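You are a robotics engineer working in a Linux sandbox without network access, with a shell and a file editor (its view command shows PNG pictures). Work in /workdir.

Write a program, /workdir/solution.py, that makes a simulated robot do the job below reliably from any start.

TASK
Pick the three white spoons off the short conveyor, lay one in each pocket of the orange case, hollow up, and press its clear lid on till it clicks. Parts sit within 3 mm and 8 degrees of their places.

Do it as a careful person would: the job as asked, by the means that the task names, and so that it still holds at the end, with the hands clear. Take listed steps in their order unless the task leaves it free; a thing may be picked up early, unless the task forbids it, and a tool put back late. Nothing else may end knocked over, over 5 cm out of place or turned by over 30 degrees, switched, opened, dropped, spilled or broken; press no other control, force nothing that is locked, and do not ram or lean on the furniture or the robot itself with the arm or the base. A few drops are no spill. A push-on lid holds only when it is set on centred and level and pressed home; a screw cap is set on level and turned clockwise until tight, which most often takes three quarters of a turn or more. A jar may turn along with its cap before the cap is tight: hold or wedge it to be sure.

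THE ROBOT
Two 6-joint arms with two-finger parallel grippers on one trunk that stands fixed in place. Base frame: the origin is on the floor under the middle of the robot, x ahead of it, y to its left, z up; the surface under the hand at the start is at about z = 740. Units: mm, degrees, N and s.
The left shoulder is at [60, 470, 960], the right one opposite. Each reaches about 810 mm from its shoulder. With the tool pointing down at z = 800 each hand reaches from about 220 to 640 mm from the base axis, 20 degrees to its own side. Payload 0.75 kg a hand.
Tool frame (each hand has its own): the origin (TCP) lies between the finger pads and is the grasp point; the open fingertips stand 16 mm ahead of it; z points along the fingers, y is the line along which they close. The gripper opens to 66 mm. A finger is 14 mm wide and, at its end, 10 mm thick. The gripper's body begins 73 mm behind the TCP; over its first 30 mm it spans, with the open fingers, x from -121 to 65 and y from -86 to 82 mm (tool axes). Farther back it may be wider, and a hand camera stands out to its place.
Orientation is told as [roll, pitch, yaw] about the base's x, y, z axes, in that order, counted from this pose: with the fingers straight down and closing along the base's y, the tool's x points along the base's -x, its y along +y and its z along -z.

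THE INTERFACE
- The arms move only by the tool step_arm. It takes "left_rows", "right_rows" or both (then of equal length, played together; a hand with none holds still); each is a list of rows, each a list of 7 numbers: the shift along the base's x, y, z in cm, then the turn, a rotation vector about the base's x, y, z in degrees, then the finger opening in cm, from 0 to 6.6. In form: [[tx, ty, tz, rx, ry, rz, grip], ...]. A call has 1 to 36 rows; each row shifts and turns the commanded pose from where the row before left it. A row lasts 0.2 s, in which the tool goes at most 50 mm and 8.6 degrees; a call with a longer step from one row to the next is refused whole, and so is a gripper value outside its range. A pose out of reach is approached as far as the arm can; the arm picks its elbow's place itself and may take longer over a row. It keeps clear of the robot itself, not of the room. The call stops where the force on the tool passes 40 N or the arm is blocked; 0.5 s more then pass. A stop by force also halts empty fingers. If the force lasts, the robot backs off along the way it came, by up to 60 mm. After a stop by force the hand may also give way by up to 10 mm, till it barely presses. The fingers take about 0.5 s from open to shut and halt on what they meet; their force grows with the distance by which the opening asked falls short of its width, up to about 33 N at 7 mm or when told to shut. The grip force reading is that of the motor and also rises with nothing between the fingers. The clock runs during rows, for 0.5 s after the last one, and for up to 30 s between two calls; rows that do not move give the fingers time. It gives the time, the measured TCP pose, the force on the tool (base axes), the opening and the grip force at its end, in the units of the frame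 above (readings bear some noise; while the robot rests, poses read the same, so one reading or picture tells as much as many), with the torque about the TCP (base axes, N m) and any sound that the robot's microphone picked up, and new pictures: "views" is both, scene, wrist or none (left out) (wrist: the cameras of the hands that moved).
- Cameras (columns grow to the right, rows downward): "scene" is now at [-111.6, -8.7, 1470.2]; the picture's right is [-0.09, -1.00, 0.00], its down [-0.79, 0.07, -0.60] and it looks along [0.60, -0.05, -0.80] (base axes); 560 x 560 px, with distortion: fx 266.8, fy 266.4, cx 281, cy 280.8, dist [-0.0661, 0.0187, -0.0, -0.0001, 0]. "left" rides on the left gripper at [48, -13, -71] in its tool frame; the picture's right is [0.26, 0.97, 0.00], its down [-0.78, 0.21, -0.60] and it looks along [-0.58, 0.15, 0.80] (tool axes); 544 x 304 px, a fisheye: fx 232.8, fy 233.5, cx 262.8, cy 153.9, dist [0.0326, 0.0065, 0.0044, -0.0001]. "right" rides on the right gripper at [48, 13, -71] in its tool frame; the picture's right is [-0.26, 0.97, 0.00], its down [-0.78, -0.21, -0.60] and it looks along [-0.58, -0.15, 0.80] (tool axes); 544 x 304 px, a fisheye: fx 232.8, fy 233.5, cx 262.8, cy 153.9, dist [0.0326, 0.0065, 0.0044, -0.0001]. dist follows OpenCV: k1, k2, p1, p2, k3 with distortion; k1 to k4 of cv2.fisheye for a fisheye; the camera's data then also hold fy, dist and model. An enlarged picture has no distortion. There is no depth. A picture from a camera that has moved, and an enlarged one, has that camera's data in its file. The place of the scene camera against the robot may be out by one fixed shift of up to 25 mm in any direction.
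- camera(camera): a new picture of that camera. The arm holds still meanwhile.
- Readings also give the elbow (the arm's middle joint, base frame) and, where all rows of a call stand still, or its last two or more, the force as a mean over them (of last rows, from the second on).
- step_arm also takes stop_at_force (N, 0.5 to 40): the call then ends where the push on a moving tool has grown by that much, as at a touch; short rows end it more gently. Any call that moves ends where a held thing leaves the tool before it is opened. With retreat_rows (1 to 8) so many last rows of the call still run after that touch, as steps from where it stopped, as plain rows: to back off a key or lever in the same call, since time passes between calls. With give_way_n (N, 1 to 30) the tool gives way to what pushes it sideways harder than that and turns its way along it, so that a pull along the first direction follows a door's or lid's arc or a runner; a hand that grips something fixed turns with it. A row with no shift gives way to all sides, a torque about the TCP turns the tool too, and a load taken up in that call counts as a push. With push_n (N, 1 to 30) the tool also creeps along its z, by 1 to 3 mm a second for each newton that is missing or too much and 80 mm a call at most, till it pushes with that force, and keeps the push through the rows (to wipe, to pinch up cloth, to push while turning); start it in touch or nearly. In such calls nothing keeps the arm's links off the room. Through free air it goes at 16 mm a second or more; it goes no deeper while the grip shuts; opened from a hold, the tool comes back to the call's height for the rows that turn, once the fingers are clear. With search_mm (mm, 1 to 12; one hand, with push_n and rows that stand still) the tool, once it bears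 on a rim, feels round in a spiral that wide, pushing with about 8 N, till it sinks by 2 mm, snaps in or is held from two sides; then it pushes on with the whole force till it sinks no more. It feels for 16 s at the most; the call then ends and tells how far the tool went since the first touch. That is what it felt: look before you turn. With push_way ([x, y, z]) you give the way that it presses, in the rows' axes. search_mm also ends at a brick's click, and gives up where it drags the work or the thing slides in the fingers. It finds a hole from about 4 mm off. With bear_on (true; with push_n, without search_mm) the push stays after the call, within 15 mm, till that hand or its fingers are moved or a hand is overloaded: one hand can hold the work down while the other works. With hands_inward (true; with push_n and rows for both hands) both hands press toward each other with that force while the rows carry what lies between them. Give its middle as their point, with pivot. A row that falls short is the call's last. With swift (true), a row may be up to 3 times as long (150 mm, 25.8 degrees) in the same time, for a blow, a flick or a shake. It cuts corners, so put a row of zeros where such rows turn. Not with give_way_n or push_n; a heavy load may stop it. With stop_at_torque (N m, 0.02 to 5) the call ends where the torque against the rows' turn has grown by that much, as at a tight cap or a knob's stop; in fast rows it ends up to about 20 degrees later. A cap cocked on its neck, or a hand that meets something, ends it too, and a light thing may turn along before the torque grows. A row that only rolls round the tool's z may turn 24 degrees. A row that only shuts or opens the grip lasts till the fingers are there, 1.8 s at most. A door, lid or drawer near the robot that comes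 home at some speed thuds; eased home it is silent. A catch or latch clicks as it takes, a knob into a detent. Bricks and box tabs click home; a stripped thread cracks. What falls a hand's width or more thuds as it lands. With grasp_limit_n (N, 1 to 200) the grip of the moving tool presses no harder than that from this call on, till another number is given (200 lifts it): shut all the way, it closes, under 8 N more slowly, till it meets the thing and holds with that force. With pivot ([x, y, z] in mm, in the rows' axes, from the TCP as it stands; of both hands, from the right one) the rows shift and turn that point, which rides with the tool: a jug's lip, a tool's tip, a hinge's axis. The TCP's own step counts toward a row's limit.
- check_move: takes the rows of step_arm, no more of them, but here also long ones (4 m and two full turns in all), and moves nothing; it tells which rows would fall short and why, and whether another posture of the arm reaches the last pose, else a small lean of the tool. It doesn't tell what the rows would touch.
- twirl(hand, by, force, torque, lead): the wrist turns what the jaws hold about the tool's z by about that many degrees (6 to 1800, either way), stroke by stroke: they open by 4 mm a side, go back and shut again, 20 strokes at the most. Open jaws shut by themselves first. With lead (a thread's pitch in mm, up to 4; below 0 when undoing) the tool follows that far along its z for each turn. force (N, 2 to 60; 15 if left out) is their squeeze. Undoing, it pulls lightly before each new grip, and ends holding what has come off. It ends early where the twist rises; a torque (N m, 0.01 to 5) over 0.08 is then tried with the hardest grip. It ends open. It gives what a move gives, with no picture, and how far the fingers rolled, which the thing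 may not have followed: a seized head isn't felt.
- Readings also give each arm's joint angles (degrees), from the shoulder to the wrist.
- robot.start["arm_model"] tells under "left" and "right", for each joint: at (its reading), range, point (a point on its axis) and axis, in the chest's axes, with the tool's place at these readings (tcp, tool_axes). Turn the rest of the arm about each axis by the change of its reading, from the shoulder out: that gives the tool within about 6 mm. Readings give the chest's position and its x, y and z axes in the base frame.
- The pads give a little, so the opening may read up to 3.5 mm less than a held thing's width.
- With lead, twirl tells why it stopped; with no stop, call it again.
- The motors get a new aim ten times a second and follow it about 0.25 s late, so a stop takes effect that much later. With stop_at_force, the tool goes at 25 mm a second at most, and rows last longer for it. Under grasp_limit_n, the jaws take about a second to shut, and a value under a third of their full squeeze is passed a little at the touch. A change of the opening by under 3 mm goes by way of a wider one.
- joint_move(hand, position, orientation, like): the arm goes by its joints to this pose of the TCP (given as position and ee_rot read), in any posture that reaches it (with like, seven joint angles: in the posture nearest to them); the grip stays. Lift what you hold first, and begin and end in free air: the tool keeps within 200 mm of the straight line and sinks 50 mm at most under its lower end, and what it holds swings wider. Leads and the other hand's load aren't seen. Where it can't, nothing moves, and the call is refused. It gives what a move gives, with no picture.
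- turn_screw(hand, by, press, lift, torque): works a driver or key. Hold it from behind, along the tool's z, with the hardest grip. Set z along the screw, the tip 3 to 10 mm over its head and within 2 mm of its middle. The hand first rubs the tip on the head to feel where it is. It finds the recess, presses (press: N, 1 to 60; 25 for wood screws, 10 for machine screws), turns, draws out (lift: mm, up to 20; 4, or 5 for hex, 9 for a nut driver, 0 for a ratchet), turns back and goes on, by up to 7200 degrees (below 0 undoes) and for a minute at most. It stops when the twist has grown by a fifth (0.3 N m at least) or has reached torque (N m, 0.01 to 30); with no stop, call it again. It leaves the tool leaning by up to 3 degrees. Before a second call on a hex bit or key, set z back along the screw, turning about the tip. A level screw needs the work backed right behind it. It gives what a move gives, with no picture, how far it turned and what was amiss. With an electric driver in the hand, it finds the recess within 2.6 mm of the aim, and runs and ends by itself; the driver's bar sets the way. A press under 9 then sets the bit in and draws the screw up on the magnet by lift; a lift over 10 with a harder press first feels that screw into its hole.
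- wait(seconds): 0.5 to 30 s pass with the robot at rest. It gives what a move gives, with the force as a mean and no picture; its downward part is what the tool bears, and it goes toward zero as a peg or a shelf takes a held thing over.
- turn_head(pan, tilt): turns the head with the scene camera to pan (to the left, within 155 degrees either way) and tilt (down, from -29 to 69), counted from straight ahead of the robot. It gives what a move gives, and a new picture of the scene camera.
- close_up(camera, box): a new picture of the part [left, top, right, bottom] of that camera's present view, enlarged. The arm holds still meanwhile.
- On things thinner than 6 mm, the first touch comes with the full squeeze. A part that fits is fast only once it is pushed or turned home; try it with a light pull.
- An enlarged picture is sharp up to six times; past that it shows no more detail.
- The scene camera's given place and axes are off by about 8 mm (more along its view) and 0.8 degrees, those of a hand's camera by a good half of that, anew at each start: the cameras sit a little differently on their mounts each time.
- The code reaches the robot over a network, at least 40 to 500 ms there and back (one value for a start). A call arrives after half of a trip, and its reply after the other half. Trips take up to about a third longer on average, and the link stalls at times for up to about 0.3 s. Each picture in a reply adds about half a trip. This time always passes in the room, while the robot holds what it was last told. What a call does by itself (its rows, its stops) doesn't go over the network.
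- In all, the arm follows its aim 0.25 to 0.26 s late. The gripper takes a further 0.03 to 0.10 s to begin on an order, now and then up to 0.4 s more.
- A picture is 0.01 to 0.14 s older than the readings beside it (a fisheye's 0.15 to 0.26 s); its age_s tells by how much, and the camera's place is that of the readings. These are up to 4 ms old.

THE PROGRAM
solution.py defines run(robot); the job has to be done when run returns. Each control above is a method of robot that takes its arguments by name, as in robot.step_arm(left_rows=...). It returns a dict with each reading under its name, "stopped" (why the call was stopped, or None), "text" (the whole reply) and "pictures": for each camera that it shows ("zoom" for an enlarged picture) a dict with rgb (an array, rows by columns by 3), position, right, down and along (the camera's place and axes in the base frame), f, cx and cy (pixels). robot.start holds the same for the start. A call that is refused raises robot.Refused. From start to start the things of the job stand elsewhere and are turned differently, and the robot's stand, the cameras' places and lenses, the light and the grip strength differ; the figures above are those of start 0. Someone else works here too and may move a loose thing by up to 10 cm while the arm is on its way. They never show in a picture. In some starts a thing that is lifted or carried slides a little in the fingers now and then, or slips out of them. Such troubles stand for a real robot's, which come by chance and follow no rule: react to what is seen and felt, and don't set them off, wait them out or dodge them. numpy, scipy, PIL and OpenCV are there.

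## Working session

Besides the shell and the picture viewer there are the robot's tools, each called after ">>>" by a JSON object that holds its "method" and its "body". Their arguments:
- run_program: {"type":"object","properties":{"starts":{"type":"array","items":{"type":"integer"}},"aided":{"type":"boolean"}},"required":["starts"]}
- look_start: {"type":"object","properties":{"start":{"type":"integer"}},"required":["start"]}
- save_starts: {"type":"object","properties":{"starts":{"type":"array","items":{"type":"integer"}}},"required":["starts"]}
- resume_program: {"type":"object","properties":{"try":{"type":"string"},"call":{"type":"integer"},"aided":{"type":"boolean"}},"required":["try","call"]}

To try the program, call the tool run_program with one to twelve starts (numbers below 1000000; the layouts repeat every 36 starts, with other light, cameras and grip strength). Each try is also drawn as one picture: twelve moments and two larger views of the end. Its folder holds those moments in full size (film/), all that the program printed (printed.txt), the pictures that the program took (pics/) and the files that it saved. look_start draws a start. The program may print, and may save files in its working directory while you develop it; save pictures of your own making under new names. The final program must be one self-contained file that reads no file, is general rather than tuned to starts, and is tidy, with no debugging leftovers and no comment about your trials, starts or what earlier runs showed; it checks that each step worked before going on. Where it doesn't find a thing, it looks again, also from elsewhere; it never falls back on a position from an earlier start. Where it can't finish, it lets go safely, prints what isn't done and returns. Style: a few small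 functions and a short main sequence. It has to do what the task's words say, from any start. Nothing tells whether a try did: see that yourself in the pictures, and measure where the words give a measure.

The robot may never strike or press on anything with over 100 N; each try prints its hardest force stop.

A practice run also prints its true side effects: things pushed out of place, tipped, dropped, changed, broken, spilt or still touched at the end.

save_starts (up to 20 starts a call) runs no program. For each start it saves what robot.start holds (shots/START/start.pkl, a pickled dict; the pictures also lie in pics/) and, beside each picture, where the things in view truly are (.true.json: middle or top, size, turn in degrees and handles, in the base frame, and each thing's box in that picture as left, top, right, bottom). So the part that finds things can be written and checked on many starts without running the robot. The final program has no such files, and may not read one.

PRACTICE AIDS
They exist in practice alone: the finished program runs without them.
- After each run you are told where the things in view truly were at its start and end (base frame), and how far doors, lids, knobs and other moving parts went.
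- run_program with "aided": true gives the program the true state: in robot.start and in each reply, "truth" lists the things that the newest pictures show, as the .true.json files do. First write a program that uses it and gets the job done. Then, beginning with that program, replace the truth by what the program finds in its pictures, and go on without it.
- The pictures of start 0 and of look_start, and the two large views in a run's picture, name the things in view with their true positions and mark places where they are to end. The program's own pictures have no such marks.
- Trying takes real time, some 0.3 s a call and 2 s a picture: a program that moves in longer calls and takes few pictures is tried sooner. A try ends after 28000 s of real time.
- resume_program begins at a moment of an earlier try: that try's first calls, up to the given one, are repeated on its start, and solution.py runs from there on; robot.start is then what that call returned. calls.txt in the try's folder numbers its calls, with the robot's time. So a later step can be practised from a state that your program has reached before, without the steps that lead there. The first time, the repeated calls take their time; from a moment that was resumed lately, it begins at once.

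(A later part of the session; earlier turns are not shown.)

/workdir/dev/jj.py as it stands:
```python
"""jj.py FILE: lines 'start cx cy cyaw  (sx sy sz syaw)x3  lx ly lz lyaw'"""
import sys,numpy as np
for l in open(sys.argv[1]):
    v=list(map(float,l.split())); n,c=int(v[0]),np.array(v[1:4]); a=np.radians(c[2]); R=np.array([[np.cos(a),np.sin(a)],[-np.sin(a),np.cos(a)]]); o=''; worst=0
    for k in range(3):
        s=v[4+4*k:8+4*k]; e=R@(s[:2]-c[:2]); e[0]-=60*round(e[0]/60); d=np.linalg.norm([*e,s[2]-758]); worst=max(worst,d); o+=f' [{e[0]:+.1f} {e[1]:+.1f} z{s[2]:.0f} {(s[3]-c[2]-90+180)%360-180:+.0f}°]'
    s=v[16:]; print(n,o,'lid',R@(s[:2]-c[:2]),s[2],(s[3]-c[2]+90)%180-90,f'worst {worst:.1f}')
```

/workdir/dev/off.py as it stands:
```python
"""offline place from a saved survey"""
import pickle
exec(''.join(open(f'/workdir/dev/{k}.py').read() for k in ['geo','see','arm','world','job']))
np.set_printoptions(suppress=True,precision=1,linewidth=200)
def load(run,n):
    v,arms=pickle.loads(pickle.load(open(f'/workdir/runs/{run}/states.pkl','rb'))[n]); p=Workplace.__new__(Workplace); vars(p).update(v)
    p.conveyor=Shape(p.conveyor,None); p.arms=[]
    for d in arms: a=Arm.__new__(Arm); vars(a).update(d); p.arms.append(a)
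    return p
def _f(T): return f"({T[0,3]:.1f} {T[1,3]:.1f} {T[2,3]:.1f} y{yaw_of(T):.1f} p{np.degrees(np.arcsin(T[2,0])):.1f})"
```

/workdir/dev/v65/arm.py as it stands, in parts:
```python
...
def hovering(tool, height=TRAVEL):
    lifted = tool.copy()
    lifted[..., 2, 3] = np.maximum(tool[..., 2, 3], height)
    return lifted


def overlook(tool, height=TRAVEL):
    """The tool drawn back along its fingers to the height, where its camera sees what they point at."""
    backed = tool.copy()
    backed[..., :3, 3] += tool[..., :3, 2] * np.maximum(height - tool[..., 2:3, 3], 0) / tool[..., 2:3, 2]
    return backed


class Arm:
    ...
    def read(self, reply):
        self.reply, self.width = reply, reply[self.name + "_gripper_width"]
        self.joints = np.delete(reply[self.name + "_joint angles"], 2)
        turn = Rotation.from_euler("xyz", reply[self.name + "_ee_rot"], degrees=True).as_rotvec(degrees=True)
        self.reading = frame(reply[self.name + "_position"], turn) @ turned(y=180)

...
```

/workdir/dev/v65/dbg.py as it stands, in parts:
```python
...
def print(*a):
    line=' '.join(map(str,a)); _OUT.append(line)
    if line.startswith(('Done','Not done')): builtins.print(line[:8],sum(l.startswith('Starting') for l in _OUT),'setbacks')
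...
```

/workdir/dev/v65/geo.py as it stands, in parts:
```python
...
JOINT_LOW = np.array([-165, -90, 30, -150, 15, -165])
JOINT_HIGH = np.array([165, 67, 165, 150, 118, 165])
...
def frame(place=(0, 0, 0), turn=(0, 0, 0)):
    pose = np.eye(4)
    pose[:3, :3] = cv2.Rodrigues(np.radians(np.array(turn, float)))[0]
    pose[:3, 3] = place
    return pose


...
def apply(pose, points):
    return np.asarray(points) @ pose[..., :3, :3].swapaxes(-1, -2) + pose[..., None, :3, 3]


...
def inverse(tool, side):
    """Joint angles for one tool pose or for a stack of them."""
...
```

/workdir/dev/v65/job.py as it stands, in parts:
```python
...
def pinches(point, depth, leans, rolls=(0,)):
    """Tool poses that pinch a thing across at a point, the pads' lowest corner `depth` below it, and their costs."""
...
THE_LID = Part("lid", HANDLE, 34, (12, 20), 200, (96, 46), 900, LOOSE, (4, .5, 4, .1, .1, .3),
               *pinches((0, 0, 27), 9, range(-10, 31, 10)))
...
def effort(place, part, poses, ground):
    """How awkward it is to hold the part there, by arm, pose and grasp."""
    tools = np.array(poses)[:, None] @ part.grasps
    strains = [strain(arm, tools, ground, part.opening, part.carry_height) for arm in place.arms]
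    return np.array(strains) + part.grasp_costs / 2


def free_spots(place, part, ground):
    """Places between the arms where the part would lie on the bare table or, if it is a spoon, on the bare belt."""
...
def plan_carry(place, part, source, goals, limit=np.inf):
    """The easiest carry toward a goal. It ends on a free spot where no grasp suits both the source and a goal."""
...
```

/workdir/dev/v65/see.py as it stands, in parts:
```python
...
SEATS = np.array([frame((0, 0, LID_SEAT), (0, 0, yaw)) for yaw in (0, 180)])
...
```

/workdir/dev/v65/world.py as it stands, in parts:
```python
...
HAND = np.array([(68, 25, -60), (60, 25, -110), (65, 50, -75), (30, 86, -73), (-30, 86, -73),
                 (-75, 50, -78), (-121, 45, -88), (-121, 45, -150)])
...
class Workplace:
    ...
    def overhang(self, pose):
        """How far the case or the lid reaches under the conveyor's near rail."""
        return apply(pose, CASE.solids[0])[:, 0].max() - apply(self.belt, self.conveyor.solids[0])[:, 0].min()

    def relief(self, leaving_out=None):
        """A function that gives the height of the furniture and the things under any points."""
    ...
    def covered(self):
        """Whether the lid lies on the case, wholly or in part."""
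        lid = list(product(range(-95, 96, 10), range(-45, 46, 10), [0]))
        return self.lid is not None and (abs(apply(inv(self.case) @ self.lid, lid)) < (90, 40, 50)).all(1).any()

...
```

View /tmp/ends.png

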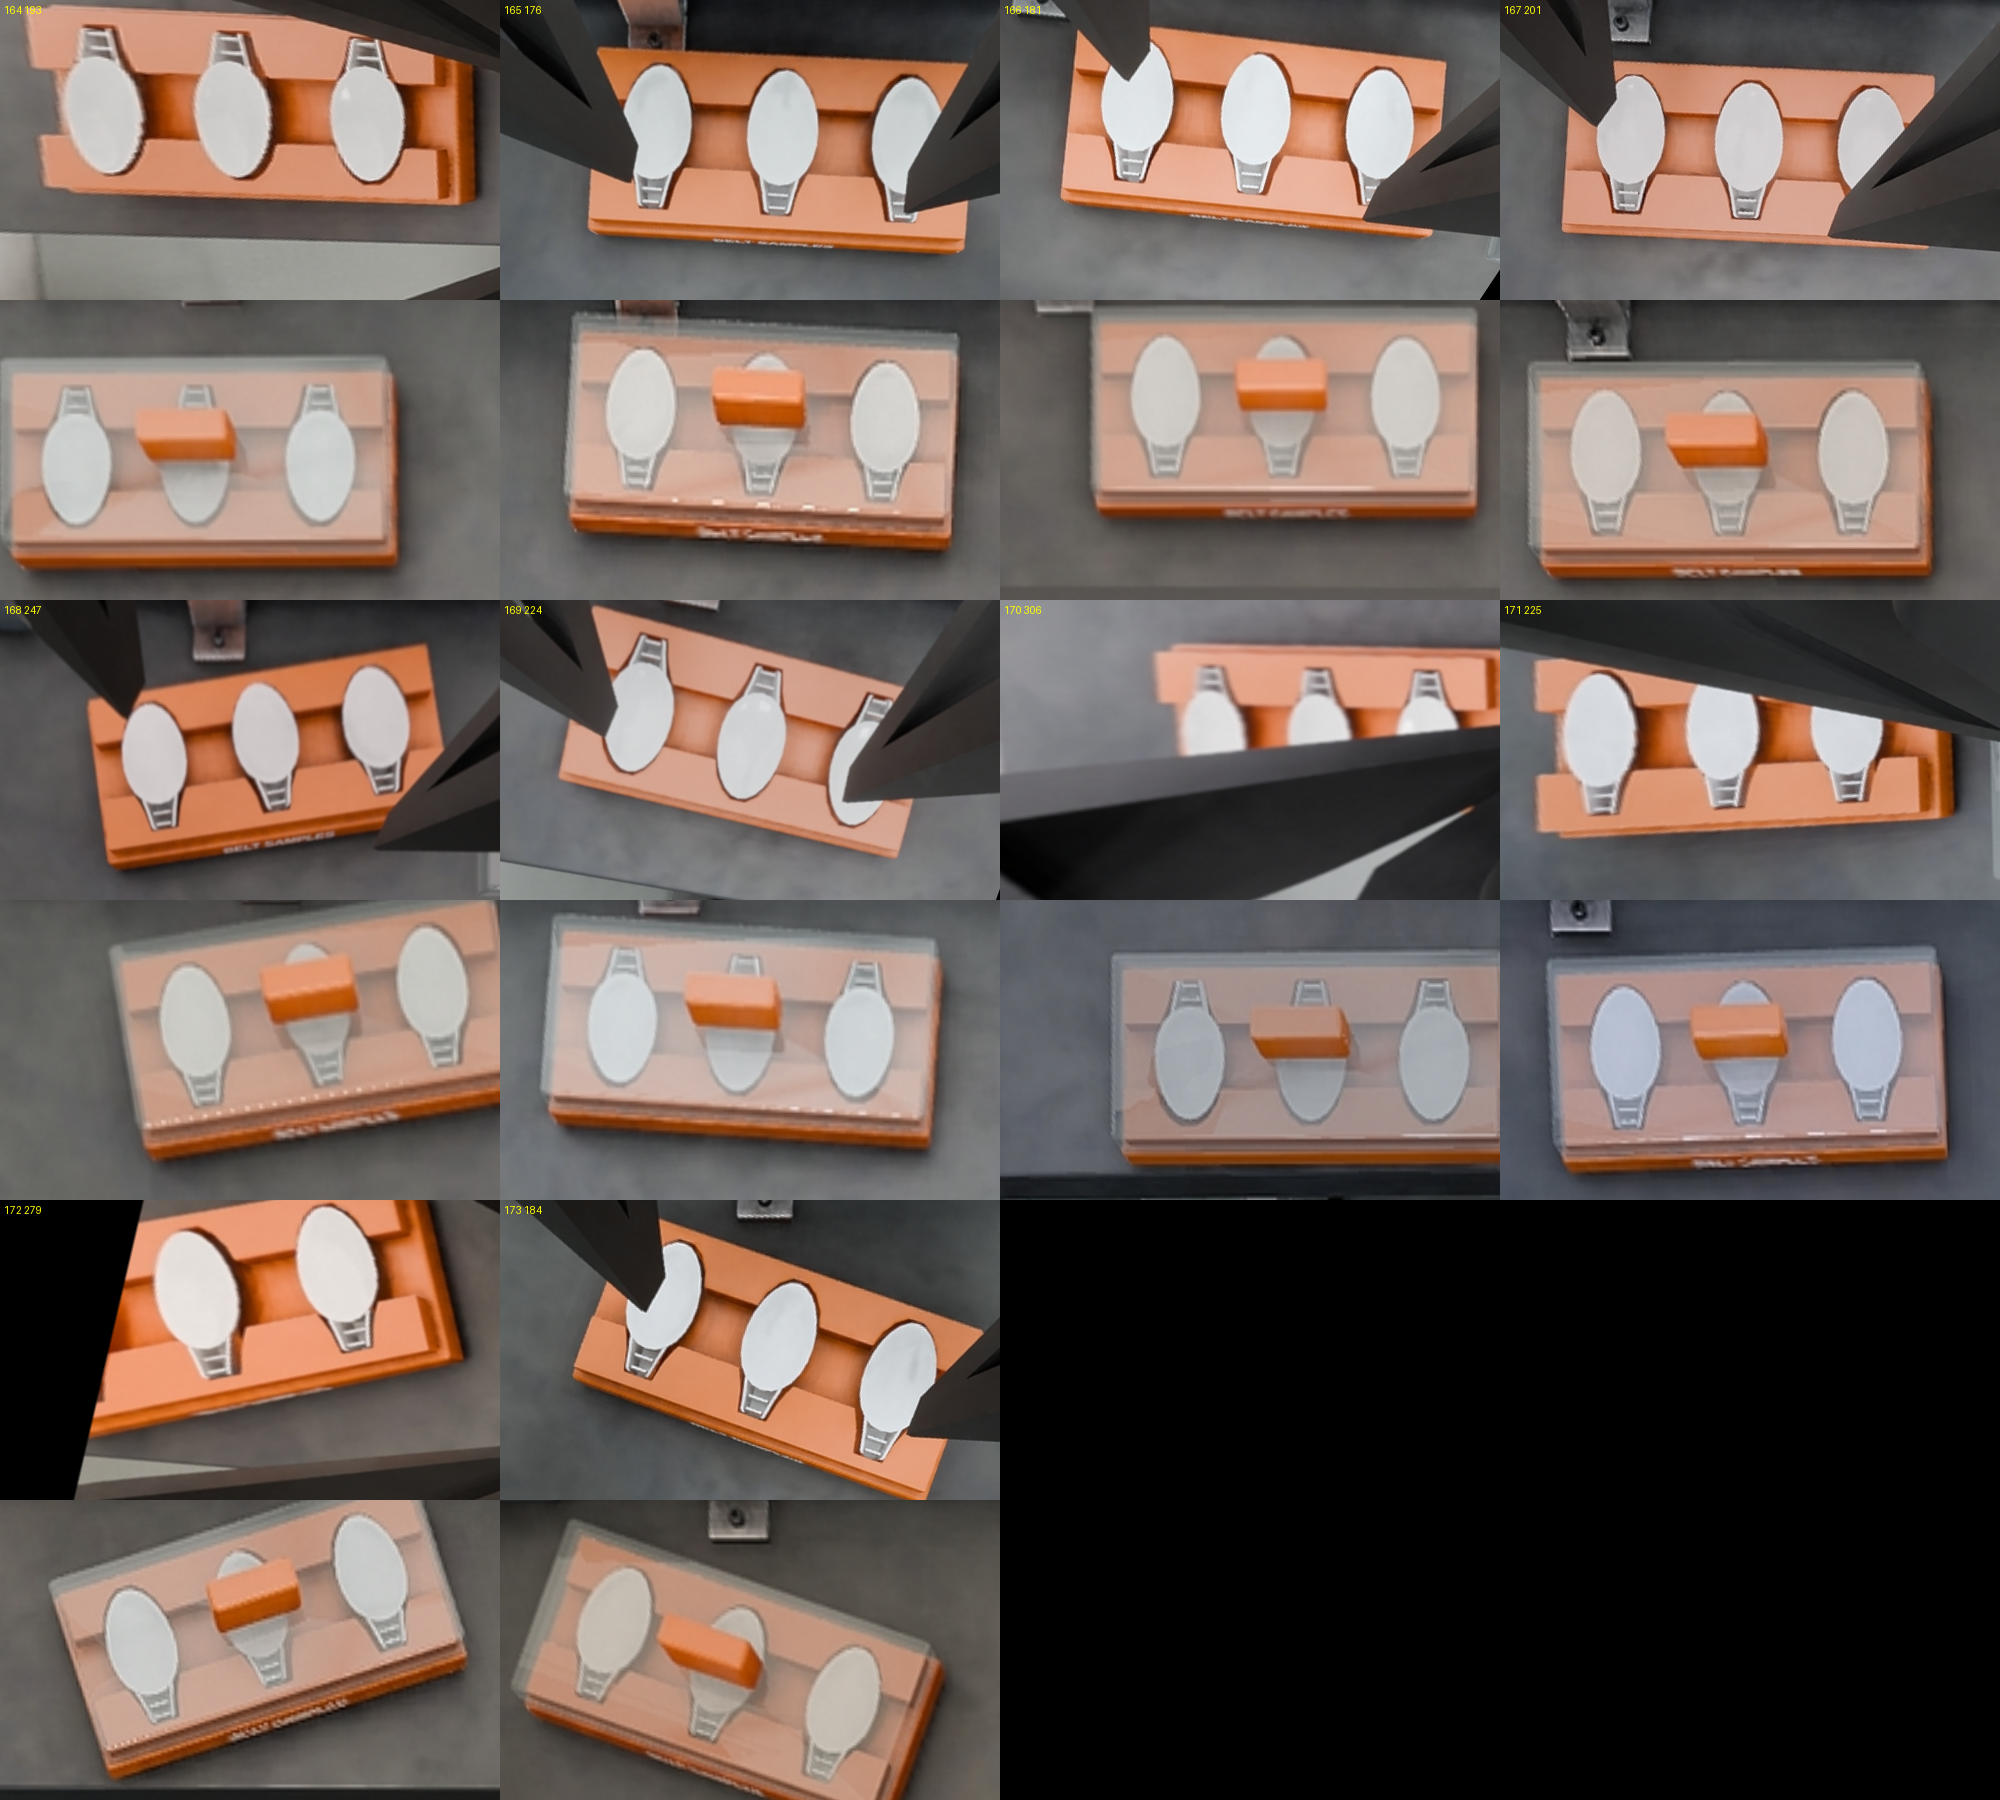

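>>> {"method": "run_program", "body": {"starts": [174,175,176,177,178,179,180,181,182,183,184,185]}}

```text
start 174: the program ran to its end; ended at 490 s after 172 calls; force stops 0; side effects: none; picture: runs/066_start174/film.png
truly, at the start (base frame, mm): spoon case middle [389.0, 62.0, 750.0], turned 98.0 degrees; long spoon middle [600.0, 211.0, 814.0], turned 122.0 degrees; long spoon middle [525.0, 2.0, 814.0], turned 121.0 degrees; long spoon middle [518.0, -104.0, 814.0], turned 134.0 degrees; case lid middle [391.0, -218.0, 757.0], turned 74.0 degrees; long scorched spoon middle [550.0, -200.0, 814.0], turned -160.0 degrees; long scorched spoon middle [555.0, 95.0, 814.0], turned 38.0 degrees
truly, at the end (base frame, mm): spoon case middle [385.0, 67.0, 750.0], turned 98.0 degrees; long spoon middle [385.0, 67.0, 758.0], turned -173.0 degrees; long spoon middle [377.0, 126.0, 758.0], turned -172.0 degrees; long spoon middle [393.0, 8.0, 758.0], turned -171.0 degrees; case lid middle [385.0, 67.0, 771.0], turned 98.0 degrees; long scorched spoon middle [550.0, -200.0, 814.0], turned -160.0 degrees; door lever middle [722.0, 662.0, 1021.0], turned to -0.0 degrees (shut 0.0, open 40.0)
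truly, parts that move: door lever turns from 0 (shut) to 40 (open) degrees: -0 at the start, -0 to -0 on the way, -0 at the end
Done: the three white spoons are in the case and its lid has clicked on.

start 175: the program ran to its end; ended at 655 s after 225 calls; force stops 0; side effects: none; picture: runs/066_start175/film.png
truly, at the start (base frame, mm): spoon case middle [336.0, 213.0, 750.0], turned 72.0 degrees; long spoon middle [520.0, 206.0, 814.0], turned -108.0 degrees; long spoon middle [503.0, 3.0, 814.0], turned 26.0 degrees; long spoon middle [497.0, -97.0, 814.0], turned -111.0 degrees; case lid middle [370.0, -85.0, 757.0], turned -113.0 degrees; long scorched spoon middle [505.0, 95.0, 814.0], turned 38.0 degrees; long scorched spoon middle [500.0, -200.0, 814.0], turned -160.0 degrees
truly, at the end (base frame, mm): spoon case middle [333.0, 220.0, 750.0], turned 71.0 degrees; long spoon middle [354.0, 278.0, 758.0], turned 161.0 degrees; long spoon middle [313.0, 163.0, 758.0], turned 161.0 degrees; long spoon middle [334.0, 220.0, 758.0], turned 162.0 degrees; case lid middle [333.0, 220.0, 771.0], turned -109.0 degrees; door lever middle [672.0, 662.0, 1021.0], turned to -0.0 degrees (shut 0.0, open 40.0); long scorched spoon middle [500.0, -200.0, 814.0], turned -160.0 degrees
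truly, parts that move: door lever turns from 0 (shut) to 40 (open) degrees: -0 at the start, -0 to -0 on the way, -0 at the end
Starting the step again: the spoon has not gone down into its pocket
Done: the three white spoons are in the case and its lid has clicked on.

start 176: the program ran to its end; ended at 532 s after 183 calls; force stops 0; side effects: none; picture: runs/066_start176/film.png
truly, at the start (base frame, mm): spoon case middle [352.0, 167.0, 750.0], turned -73.0 degrees; long spoon middle [501.0, 242.0, 814.0], turned 106.0 degrees; long spoon middle [502.0, 69.0, 814.0], turned 163.0 degrees; long spoon middle [496.0, -15.0, 814.0], turned -81.0 degrees; case lid middle [328.0, -142.0, 757.0], turned -102.0 degrees; long scorched spoon middle [500.0, -150.0, 814.0], turned -160.0 degrees; long scorched spoon middle [505.0, 145.0, 814.0], turned 38.0 degrees
truly, at the end (base frame, mm): spoon case middle [334.0, 164.0, 750.0], turned -78.0 degrees; long spoon middle [322.0, 223.0, 758.0], turned 11.0 degrees; long spoon middle [335.0, 163.0, 758.0], turned 12.0 degrees; long spoon middle [346.0, 106.0, 758.0], turned 11.0 degrees; case lid middle [334.0, 164.0, 771.0], turned -78.0 degrees; door lever middle [672.0, 711.0, 1021.0], turned to -0.0 degrees (shut 0.0, open 40.0); long scorched spoon middle [500.0, -150.0, 814.0], turned -160.0 degrees; long scorched spoon middle [505.0, 145.0, 814.0], turned 38.0 degrees
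truly, parts that move: door lever turns from 0 (shut) to 40 (open) degrees: -0 at the start, -0 to -0 on the way, -0 at the end
Done: the three white spoons are in the case and its lid has clicked on.

start 177: the program ran to its end; ended at 1102 s after 374 calls; force stops 0; side effects: none; picture: runs/066_start177/film.png
truly, at the start (base frame, mm): spoon case middle [391.0, 120.0, 750.0], turned -69.0 degrees; long spoon middle [539.0, 163.0, 814.0], turned -44.0 degrees; long spoon middle [552.0, -125.0, 814.0], turned 161.0 degrees; long spoon middle [545.0, -208.0, 814.0], turned -24.0 degrees; case lid middle [422.0, -170.0, 757.0], turned -62.0 degrees; long scorched spoon middle [550.0, -300.0, 814.0], turned -160.0 degrees; long scorched spoon middle [555.0, -5.0, 814.0], turned 38.0 degrees
truly, at the end (base frame, mm): spoon case middle [337.0, 41.0, 750.0], turned -86.0 degrees; long spoon middle [333.0, 101.0, 758.0], turned 4.0 degrees; long spoon middle [337.0, 41.0, 758.0], turned 3.0 degrees; long spoon middle [342.0, -20.0, 758.0], turned 5.0 degrees; case lid middle [337.0, 41.0, 771.0], turned -86.0 degrees; long scorched spoon middle [550.0, -300.0, 814.0], turned -160.0 degrees; door lever middle [722.0, 561.0, 1021.0], turned to -0.0 degrees (shut 0.0, open 40.0)
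truly, parts that move: door lever turns from 0 (shut) to 40 (open) degrees: -0 at the start, -0 to -0 on the way, -0 at the end
Starting the step again: something holds the fingers up
Starting the step again: stopped in row 5 (left hand): the held thing left the tool; the commanded pose is now the measured one
Starting the step again: stopped in row 10 (left hand): the held thing left the tool; the commanded pose is now the measured one
Starting the step again: stopped in row 6 (left hand): the held thing left the tool; the commanded pose is now the measured one
Starting the step again: stopped in row 12 (left hand): the held thing left the tool; the commanded pose is now the measured one
Starting the step again: the spoon has not gone down into its pocket
Starting the step again: the spoon has not gone down into its pocket
Done: the three white spoons are in the case and its lid has clicked on.

start 178: the program ran to its end; ended at 570 s after 215 calls; force stops 0; side effects: none; picture: runs/066_start178/film.png
truly, at the start (base frame, mm): spoon case middle [369.0, 144.0, 750.0], turned -91.0 degrees; long spoon middle [531.0, 287.0, 814.0], turned -91.0 degrees; long spoon middle [570.0, 54.0, 814.0], turned -20.0 degrees; long spoon middle [540.0, -67.0, 814.0], turned -60.0 degrees; case lid middle [371.0, -94.0, 757.0], turned 99.0 degrees; long scorched spoon middle [555.0, 145.0, 814.0], turned 38.0 degrees; long scorched spoon middle [550.0, -150.0, 814.0], turned -160.0 degrees
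truly, at the end (base frame, mm): spoon case middle [365.0, 150.0, 750.0], turned -91.0 degrees; long spoon middle [366.0, 212.0, 758.0], turned -1.0 degrees; long spoon middle [365.0, 149.0, 758.0], turned -2.0 degrees; long spoon middle [364.0, 90.0, 758.0], turned -1.0 degrees; case lid middle [365.0, 150.0, 771.0], turned 89.0 degrees; door lever middle [722.0, 711.0, 1021.0], turned to -0.0 degrees (shut 0.0, open 40.0)
truly, parts that move: door lever turns from 0 (shut) to 40 (open) degrees: -0 at the start, -0 to -0 on the way, -0 at the end
Starting the step again: stopped in row 4 (right hand): the held thing left the tool; the commanded pose is now the measured one
Done: the three white spoons are in the case and its lid has clicked on.

start 179: the program ran to its end; ended at 684 s after 226 calls; force stops 0; side effects: none; picture: runs/066_start179/film.png
truly, at the start (base frame, mm): spoon case middle [382.0, 140.0, 750.0], turned 67.0 degrees; long spoon middle [568.0, 163.0, 814.0], turned 147.0 degrees; long spoon middle [536.0, -47.0, 814.0], turned 157.0 degrees; long spoon middle [550.0, -158.0, 814.0], turned -114.0 degrees; case lid middle [420.0, -181.0, 757.0], turned -108.0 degrees; long scorched spoon middle [555.0, 45.0, 814.0], turned 38.0 degrees; long scorched spoon middle [550.0, -250.0, 814.0], turned -160.0 degrees
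truly, at the end (base frame, mm): spoon case middle [371.0, 150.0, 750.0], turned 72.0 degrees; long spoon middle [391.0, 207.0, 758.0], turned 161.0 degrees; long spoon middle [353.0, 91.0, 758.0], turned 162.0 degrees; long spoon middle [371.0, 149.0, 758.0], turned 162.0 degrees; case lid middle [371.0, 150.0, 771.0], turned -108.0 degrees; long scorched spoon middle [550.0, -250.0, 814.0], turned -160.0 degrees; door lever middle [722.0, 611.0, 1021.0], turned to -0.0 degrees (shut 0.0, open 40.0)
truly, parts that move: door lever turns from 0 (shut) to 40 (open) degrees: -0 at the start, -0 to -0 on the way, -0 at the end
Done: the three white spoons are in the case and its lid has clicked on.

start 180: the program ran to its end; ended at 754 s after 197 calls; force stops 0; side effects: none; picture: runs/066_start180/film.png
truly, at the start (base frame, mm): spoon case middle [417.0, 81.0, 750.0], turned 116.0 degrees; long spoon middle [556.0, 189.0, 814.0], turned -52.0 degrees; long spoon middle [550.0, -5.0, 814.0], turned 162.0 degrees; long spoon middle [525.0, -105.0, 814.0], turned -65.0 degrees; case lid middle [398.0, -163.0, 757.0], turned -105.0 degrees; long scorched spoon middle [550.0, -200.0, 814.0], turned -160.0 degrees; long scorched spoon middle [555.0, 95.0, 814.0], turned 38.0 degrees
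truly, at the end (base frame, mm): spoon case middle [392.0, 67.0, 750.0], turned 105.0 degrees; long spoon middle [376.0, 126.0, 758.0], turned -165.0 degrees; long spoon middle [393.0, 68.0, 758.0], turned -164.0 degrees; long spoon middle [408.0, 10.0, 758.0], turned -165.0 degrees; case lid middle [398.0, -163.0, 757.0], turned -105.0 degrees; door lever middle [722.0, 661.0, 1021.0], turned to -0.0 degrees (shut 0.0, open 40.0); long scorched spoon middle [550.0, -200.0, 814.0], turned -160.0 degrees
truly, parts that move: door lever turns from 0 (shut) to 40 (open) degrees: -0 at the start, -0 to -0 on the way, -0 at the end
Starting the step again: no hand can carry the lid
Starting the step again: no hand can carry the lid
Starting the step again: no hand can carry the lid
Starting the step again: no hand can carry the lid
Starting the step again: no hand can carry the lid
Starting the step again: no hand can carry the lid
Starting the step again: no hand can carry the lid
Starting the step again: no hand can carry the lid
Starting the step again: no hand can carry the lid
Starting the step again: no hand can carry the lid
Not done: 3 of 3 spoons are in their pockets, and the lid is not pressed on.

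start 181: the program ran to its end; ended at 508 s after 199 calls; force stops 0; side effects: none; picture: runs/066_start181/film.png
truly, at the start (base frame, mm): spoon case middle [325.0, 54.0, 750.0], turned 75.0 degrees; long spoon middle [504.0, 137.0, 814.0], turned -62.0 degrees; long spoon middle [481.0, -85.0, 814.0], turned 162.0 degrees; long spoon middle [519.0, -179.0, 814.0], turned 132.0 degrees; case lid middle [341.0, -258.0, 757.0], turned 95.0 degrees; long scorched spoon middle [505.0, -5.0, 814.0], turned 38.0 degrees; long scorched spoon middle [500.0, -300.0, 814.0], turned -160.0 degrees
truly, at the end (base frame, mm): spoon case middle [322.0, 59.0, 750.0], turned 75.0 degrees; long spoon middle [338.0, 117.0, 758.0], turned 164.0 degrees; long spoon middle [307.0, 1.0, 758.0], turned 165.0 degrees; long spoon middle [323.0, 60.0, 758.0], turned 164.0 degrees; case lid middle [322.0, 59.0, 771.0], turned 75.0 degrees; long scorched spoon middle [500.0, -300.0, 814.0], turned -160.0 degrees; door lever middle [672.0, 562.0, 1021.0], turned to -0.0 degrees (shut 0.0, open 40.0)
truly, parts that move: door lever turns from 0 (shut) to 40 (open) degrees: -0 at the start, -0 to -0 on the way, -0 at the end
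Starting the step again: the spoon has not gone down into its pocket
Starting the step again: stopped in row 14 (right hand): the held thing left the tool; the commanded pose is now the measured one
Done: the three white spoons are in the case and its lid has clicked on.

start 182: the program ran to its end; ended at 764 s after 256 calls; force stops 0; side effects: none; picture: runs/066_start182/film.png
truly, at the start (base frame, mm): spoon case middle [395.0, 132.0, 750.0], turned -78.0 degrees; long spoon middle [505.0, 223.0, 814.0], turned 130.0 degrees; long spoon middle [536.0, -11.0, 814.0], turned -14.0 degrees; long spoon middle [542.0, -93.0, 814.0], turned -66.0 degrees; case lid middle [403.0, -108.0, 757.0], turned -90.0 degrees; long scorched spoon middle [550.0, -200.0, 814.0], turned -160.0 degrees; long scorched spoon middle [555.0, 95.0, 814.0], turned 38.0 degrees
truly, at the end (base frame, mm): spoon case middle [389.0, 136.0, 750.0], turned -78.0 degrees; long spoon middle [376.0, 195.0, 758.0], turned 13.0 degrees; long spoon middle [389.0, 136.0, 758.0], turned 13.0 degrees; long spoon middle [402.0, 78.0, 758.0], turned 12.0 degrees; case lid middle [389.0, 136.0, 771.0], turned -78.0 degrees; door lever middle [722.0, 661.0, 1021.0], turned to -0.0 degrees (shut 0.0, open 40.0); long scorched spoon middle [550.0, -200.0, 814.0], turned -160.0 degrees
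truly, parts that move: door lever turns from 0 (shut) to 40 (open) degrees: -0 at the start, -0 to -0 on the way, -0 at the end
Starting the step again: stopped in row 2 (left hand): the held thing left the tool; the commanded pose is now the measured one
Starting the step again: a thing is no longer where it was
Starting the step again: something holds the fingers up
Starting the step again: the lid has slid in the fingers
Done: the three white spoons are in the case and its lid has clicked on.

start 183: the program ran to its end; ended at 479 s after 186 calls; force stops 0; side effects: none; picture: runs/066_start183/film.png
truly, at the start (base frame, mm): spoon case middle [386.0, 166.0, 750.0], turned -91.0 degrees; long spoon middle [532.0, 363.0, 814.0], turned -51.0 degrees; long spoon middle [544.0, 109.0, 814.0], turned -83.0 degrees; long spoon middle [554.0, 24.0, 814.0], turned 162.0 degrees; case lid middle [373.0, -141.0, 757.0], turned 90.0 degrees; long scorched spoon middle [550.0, -100.0, 814.0], turned -160.0 degrees; long scorched spoon middle [555.0, 195.0, 814.0], turned 38.0 degrees
truly, at the end (base frame, mm): spoon case middle [381.0, 171.0, 750.0], turned -91.0 degrees; long spoon middle [382.0, 231.0, 758.0], turned -3.0 degrees; long spoon middle [382.0, 171.0, 758.0], turned -2.0 degrees; long spoon middle [380.0, 111.0, 758.0], turned -1.0 degrees; case lid middle [381.0, 171.0, 771.0], turned 89.0 degrees; long scorched spoon middle [555.0, 195.0, 814.0], turned 38.0 degrees
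Done: the three white spoons are in the case and its lid has clicked on.

start 184: the program ran to its end; ended at 403 s after 161 calls; force stops 0; side effects: none; picture: runs/066_start184/film.png
truly, at the start (base frame, mm): spoon case middle [307.0, 74.0, 750.0], turned -95.0 degrees; long spoon middle [426.0, 172.0, 814.0], turned -106.0 degrees; long spoon middle [436.0, -62.0, 814.0], turned 93.0 degrees; long spoon middle [403.0, -168.0, 814.0], turned -11.0 degrees; case lid middle [303.0, -222.0, 757.0], turned -103.0 degrees; long scorched spoon middle [450.0, -250.0, 814.0], turned -160.0 degrees; long scorched spoon middle [455.0, 45.0, 814.0], turned 38.0 degrees
truly, at the end (base frame, mm): spoon case middle [302.0, 79.0, 750.0], turned -95.0 degrees; long spoon middle [308.0, 139.0, 758.0], turned -6.0 degrees; long spoon middle [304.0, 79.0, 758.0], turned -5.0 degrees; long spoon middle [298.0, 20.0, 758.0], turned -7.0 degrees; case lid middle [302.0, 79.0, 771.0], turned -95.0 degrees; door lever middle [622.0, 611.0, 1021.0], turned to -0.0 degrees (shut 0.0, open 40.0); long scorched spoon middle [450.0, -250.0, 814.0], turned -160.0 degrees
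truly, parts that move: door lever turns from 0 (shut) to 40 (open) degrees: -0 at the start, -0 to -0 on the way, -0 at the end
Starting the step again: a thing is no longer where it was
Done: the three white spoons are in the case and its lid has clicked on.

start 185: the program ran to its end; ended at 385 s after 148 calls; force stops 0; side effects: none; picture: runs/066_start185/film.png
truly, at the start (base frame, mm): spoon case middle [382.0, 71.0, 750.0], turned 103.0 degrees; long spoon middle [555.0, 189.0, 814.0], turned 131.0 degrees; long spoon middle [548.0, -34.0, 814.0], turned 175.0 degrees; long spoon middle [556.0, -141.0, 814.0], turned -78.0 degrees; case lid middle [368.0, -173.0, 757.0], turned -91.0 degrees; long scorched spoon middle [555.0, 45.0, 814.0], turned 38.0 degrees; long scorched spoon middle [550.0, -250.0, 814.0], turned -160.0 degrees
truly, at the end (base frame, mm): spoon case middle [378.0, 75.0, 750.0], turned 102.0 degrees; long spoon middle [365.0, 134.0, 758.0], turned -168.0 degrees; long spoon middle [380.0, 74.0, 758.0], turned -168.0 degrees; long spoon middle [392.0, 16.0, 758.0], turned -168.0 degrees; case lid middle [378.0, 75.0, 771.0], turned -78.0 degrees; long scorched spoon middle [550.0, -250.0, 814.0], turned -160.0 degrees; door lever middle [722.0, 612.0, 1021.0], turned to -0.0 degrees (shut 0.0, open 40.0)
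truly, parts that move: door lever turns from 0 (shut) to 40 (open) degrees: -0 at the start, -0 to -0 on the way, -0 at the end
Done: the three white spoons are in the case and its lid has clicked on.
```

```bash
cd /workdir; cat > /tmp/r66.txt <<'E'
174 385 67 98  385 67 758 -173  377 126 758 -172  393 8 758 -171  385 67 771 98
175 333 220 71  354 278 758 161  313 163 758 161  334 220 758 162  333 220 771 -109
176 334 164 -78  322 223 758 11  335 163 758 12  346 106 758 11  334 164 771 -78
177 337 41 -86  333 101 758 4  337 41 758 3  342 -20 758 5  337 41 771 -86
178 365 150 -91  366 212 758 -1  365 149 758 -2  364 90 758 -1  365 150 771 89
179 371 150 72  391 207 758 161  353 91 758 162  371 149 758 162  371 150 771 -108
181 322 59 75  338 117 758 164  307 1 758 165  323 60 758 164  322 59 771 75
182 389 136 -78  376 195 758 13  389 136 758 13  402 78 758 12  389 136 771 -78
183 381 171 -91  382 231 758 -3  382 171 758 -2  380 111 758 -1  381 171 771 89
184 302 79 -95  308 139 758 -6  304 79 758 -5  298 20 758 -7  302 79 771 -95
185 378 75 102  365 134 758 -168  380 74 758 -168  392 16 758 -168  378 75 771 -78
E
python3 dev/jj.py /tmp/r66.txt; grep survey runs/056_start72/dbg.txt | cut -c1-150 | tail -5; cd dev; export OMP_NUM_THREADS=1; cat > w5.py <<'E'
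exec(open("off.py").read())
S=pickle.load(open('../runs/056_start72/states.pkl','rb')); p=load('056_start72',sorted(S)[1]); p.checked=True; p.setbacks=0
print('belt',_f(p.belt),[a.offsets for a in p.arms])
for dx in (-3,0,3,6):
    p.case=frame((392+dx,67,740),(0,0,105)); p.lid=frame((398+dx,-163,740),(0,0,-105)); p.spoons=[]; p.filled={0,1,2}
    g=p.relief(p.lid); print(dx,'overhang',p.overhang(p.case),p.overhang(p.lid),'covered',p.covered())
    print(' source',effort(p,THE_LID,[p.lid],g).min((1,2)),'goal',effort(p,THE_LID,p.case@SEATS,g).min(2),'spots',len(free_spots(p,THE_LID,g)),plan_carry(p,THE_LID,p.lid,p.case@SEATS).cost)
E
python3 w5.py
```

```text
174  [+0.0 +0.0 z758 -1°] [-0.5 -0.3 z758 +0°] [+0.5 +0.3 z758 +1°] lid [0. 0.] 771.0 0.0 worst 0.5
175  [+1.7 -1.0 z758 +0°] [-0.4 +0.4 z758 +0°] [+0.3 -0.9 z758 +1°] lid [0. 0.] 771.0 0.0 worst 1.9
176  [-0.2 +0.5 z758 -1°] [+1.2 +0.8 z758 +0°] [-0.8 -0.3 z758 -1°] lid [0. 0.] 771.0 0.0 worst 1.4
177  [-0.1 +0.2 z758 +0°] [+0.0 +0.0 z758 -1°] [+1.2 +0.7 z758 +1°] lid [0. 0.] 771.0 0.0 worst 1.4
178  [-2.0 -0.1 z758 +0°] [+1.0 +0.0 z758 -1°] [+0.0 +0.0 z758 +0°] lid [0. 0.] 771.0 0.0 worst 2.0
179  [+0.4 -1.4 z758 -1°] [-1.7 -1.1 z758 +0°] [-1.0 -0.3 z758 +0°] lid [0. 0.] 771.0 0.0 worst 2.0
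181  [+0.2 -0.4 z758 -1°] [+0.1 -0.5 z758 +0°] [+1.2 -0.7 z758 -1°] lid [0. 0.] 771.0 0.0 worst 1.4
182  [-0.4 -0.4 z758 +1°] [+0.0 +0.0 z758 +1°] [-0.6 +0.7 z758 +0°] lid [0. 0.] 771.0 0.0 worst 0.9
183  [-0.0 -0.0 z758 -2°] [-0.0 +1.0 z758 -1°] [+0.0 +0.0 z758 +0°] lid [0. 0.] 771.0 0.0 worst 1.0
184  [-0.3 +0.7 z758 -1°] [-0.2 +2.0 z758 +0°] [-0.9 +1.2 z758 -2°] lid [0. 0.] 771.0 0.0 worst 2.0
185  [+0.4 +0.4 z758 +0°] [-1.4 -1.7 z758 +0°] [-0.6 -1.4 z758 +0°] lid [0. 0.] 771.0 0.0 worst 2.2
survey 112 349.0 case (393.3 -21.2 740.0 y102.0 r0.1 p0.0) lid (336.4 -197.4 740.0 y100.4 r-0.0 p-0.0) [(550, -1, 810, 162), (556, 190, 810, -51), (52
survey 141 424.9 case (393.3 -21.2 740.0 y102.0 r-0.0 p-0.0) lid (336.4 -197.4 740.0 y100.5 r-0.0 p-0.0) [(526, -100, 810, -65), (550, -1, 810, 162)] 
survey 168 495.9 case (393.3 -21.2 740.0 y102.0 r-0.0 p-0.0) lid (336.4 -197.4 740.0 y100.4 r-0.0 p-0.0) [(550, -1, 810, 162)] {0, 2} tilts []
survey 195 563.8 case (393.3 -21.3 740.1 y102.0 r-0.1 p0.0) lid (336.4 -197.4 740.0 y100.4 r-0.0 p-0.0) [] {0, 1, 2} tilts []
survey 223 631.0 case (384.8 -15.4 739.7 y102.2 r0.3 p0.0) lid (384.4 -15.6 754.7 y98.9 r0.3 p0.0) [] {0, 1, 2} tilts []
belt (543.8 6.4 740.0 y0.0 p0.0) [array([ 0.1, -0.3,  0.2, -1. ,  0.1,  1.7]), array([-0.1, -0.2,  0. ,  1.3, -0.9,  0.3])]
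-3 overhang -18.106334427604565 -12.106334427604565 covered False
 source [inf 0.1] goal [[0.  0. ]
 [0.6 0.6]] spots 32 1.1027414061616478
0 overhang -15.106334427604565 -9.106334427604565 covered False
 source [inf 0.1] goal [[0.  0. ]
 [0.6 0.6]] spots 32 1.126617983358547
3 overhang -12.106334427604565 -6.1063344276045655 covered False
 source [inf 0.1] goal [[ 0.  0.]
 [inf inf]] spots 32 inf
6 overhang -9.106334427604565 -3.1063344276045655 covered False
 source [inf 0.1] goal [[ 0.  0.]
 [inf inf]] spots 32 inf
```

View /workdir/runs/066_start180/film.png

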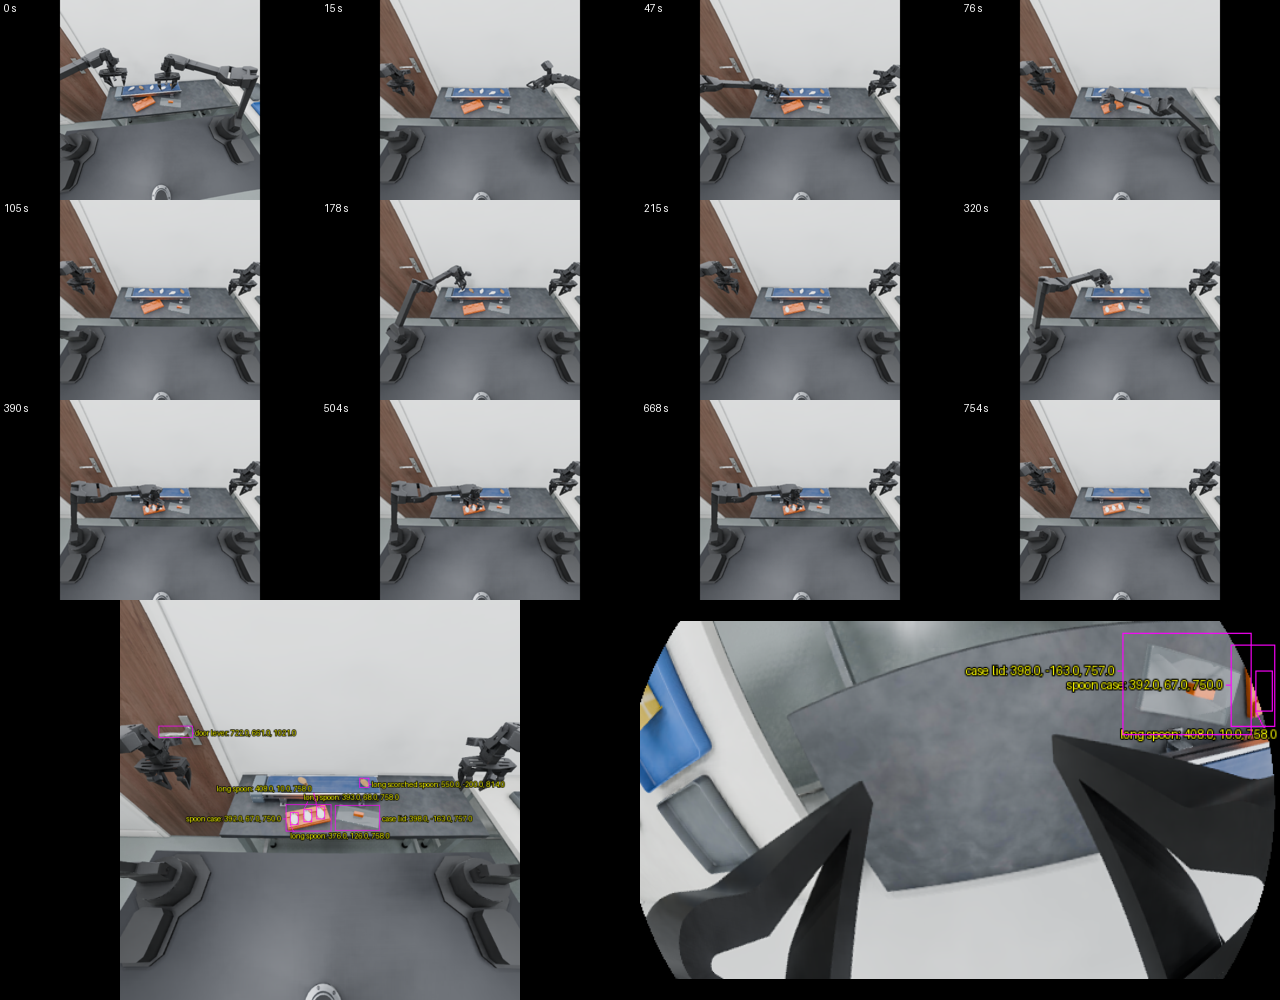

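```bash
cd /workdir/dev; export OMP_NUM_THREADS=1; cat > w6.py <<'E'
exec(open("off.py").read())
S=pickle.load(open('../runs/056_start72/states.pkl','rb')); p=load('056_start72',sorted(S)[1]); p.checked=True; p.setbacks=0
p.case=frame((395,67,740),(0,0,105)); p.lid=frame((401,-163,740),(0,0,-105)); p.spoons=[]; p.filled={0,1,2}
g=p.relief(p.lid); arm=p.arms[1]
for lean in range(-10,51,10):
  for G in pinches((0,0,27),9,[lean])[0]:
    for seat in SEATS[:1]:
        T=p.case@seat@G; J=inverse(np.stack([T,hovering(T,900),overlook(T,900)]),-1)-arm.offsets
        pts=apply(T,np.r_[HAND,HAND*(1,-1,1)]); c=pts[:,2]-g(pts)
        print(lean,T[:3,2].round(2),T[:3,0].round(1),'room',np.minimum(J-JOINT_LOW,JOINT_HIGH-J).min(0),'body',c.min().round(1),pts[c.argmin()],g(pts)[c.argmin()])
E
python3 w6.py; grep -h "truly, at the start" -r /workdir/runs/*/printed.txt | head -2; ls /workdir/shots | wc -l
```

```text
-10 [-0.   0.2 -1. ] [ 0.3 -1.  -0.2] room [109.4  -9.4 -18.7 143.5  20.6 115.1] body 46.7 [489.6  46.1 856.7] 810.0
-10 [ 0.  -0.2 -1. ] [-0.3  1.  -0.2] room [103.3  -9.6 -18.7 141.3   8.4  30.6] body 57.1 [481.8  75.3 867.1] 810.0
0 [-0.  0. -1.] [ 0.3 -1.  -0. ] room [106.8  -9.4 -18.7 148.7  14.7 117.7] body 52.0 [485.8  60.3 862. ] 810.0
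0 [ 0. -0. -1.] [-0.3  1.  -0. ] room [106.8  -9.4 -18.7 148.7  14.7  32.3] body 52.0 [485.8  60.3 862. ] 810.0
10 [ 0.  -0.2 -1. ] [ 0.3 -1.   0.2] room [103.3  -9.6 -18.7 141.3   8.4 118.2] body 57.1 [481.8  75.3 867.1] 810.0
10 [-0.   0.2 -1. ] [-0.3  1.   0.2] room [109.4  -9.4 -18.7 143.5  20.6  33.6] body 46.7 [489.6  46.1 856.7] 810.0
20 [ 0.1 -0.3 -0.9] [ 0.2 -0.9  0.3] room [100.2 -10.4 -18.7 134.    2.2 117.6] body 59.3 [477.8  90.3 869.3] 810.0
20 [-0.1  0.3 -0.9] [-0.2  0.9  0.3] room [112.    4.4  -2.1 134.   35.5  38.1] body 21.7 [476.8 -64.4 831.7] 810.0
30 [ 0.1 -0.5 -0.9] [ 0.2 -0.8  0.5] room [ 97.5 -11.7 -18.7 126.4  -4.1 116.2] body 66.1 [311.6 204.3 806.1] 740.0
30 [-0.1  0.5 -0.9] [-0.2  0.8  0.5] room [114.6   9.   16.5 121.3  40.7  46.9] body -3.9 [478.4 -70.3 806.1] 810.0
40 [ 0.2 -0.6 -0.8] [ 0.2 -0.7  0.6] room [ 94.9 -13.3 -18.7 118.5 -10.5 113.7] body 39.4 [311.3 205.5 779.4] 740.0
40 [-0.2  0.6 -0.8] [-0.2  0.7  0.6] room [117.1  10.7  27.2 105.6  34.9  58.2] body -30.6 [478.7 -71.5 779.4] 810.0
50 [ 0.2 -0.7 -0.6] [ 0.2 -0.6  0.8] room [ 92.4 -15.2 -18.7 109.8 -16.8 110. ] body 12.5 [312.3 201.9 752.5] 740.0
50 [-0.2  0.7 -0.6] [-0.2  0.6  0.8] room [119.4  10.4  34.7  88.4  33.7  71.9] body -57.5 [477.7 -67.9 752.5] 810.0
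36
```

```bash
cd /workdir/dev; export OMP_NUM_THREADS=1; cat > w7.py <<'E'
exec(open("off.py").read())
import sys,time,glob,json
S=pickle.load(open('../runs/056_start72/states.pkl','rb')); p=load('056_start72',sorted(S)[1]); p.checked=True; p.setbacks=0
b0=p.belt.copy(); sc0=p.scorched.copy()
L=[]
for d in sorted(glob.glob('../shots/*')):
    t={}
    for x in json.load(open(glob.glob(d+'/pics/*scene*.true.json')[0])) if 0 else []: pass
    break
print(glob.glob('../shots/*/pics/*true*')[:3])
E
python3 w7.py; head -c 900 $(ls ../shots/*/pics/*scene*true* | head -1)
```

```text
['../shots/3/pics/000_scene.true.json', '../shots/3/pics/000_right.true.json', '../shots/3/pics/000_left.true.json']
{"time_s": 0.0, "things": [{"name": "spoon case", "centre": [417.0, 81.0, 750.0], "size": [192.0, 92.0, 21.0], "yaw": 116.0, "tilt": 0, "foot_top_z": [740.0, 761.0], "box": [198, 264, 263, 309]}, {"name": "long spoon", "centre": [556.0, 189.0, 814.0], "size": [68.0, 34.0, 8.0], "yaw": -52.0, "tilt": 0, "foot_top_z": [810.0, 818.0], "box": [187, 236, 202, 249]}, {"name": "long spoon", "centre": [550.0, -5.0, 814.0], "size": [68.0, 34.0, 8.0], "yaw": 162.0, "tilt": 0, "foot_top_z": [810.0, 818.0], "box": [249, 231, 259, 246]}, {"name": "long spoon", "centre": [525.0, -104.0, 814.0], "size": [68.0, 34.0, 8.0], "yaw": -65.0, "tilt": 0, "foot_top_z": [810.0, 818.0], "box": [275, 237, 292, 248]}, {"name": "case lid", "centre": [398.0, -163.0, 757.0], "size": [191.0, 91.0, 34.0], "yaw": -105.0, "tilt": 0, "foot_top_z": [740.0, 774.0], "box": [275, 268, 335, 300]}, {"name": "long scorched spoon"
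```

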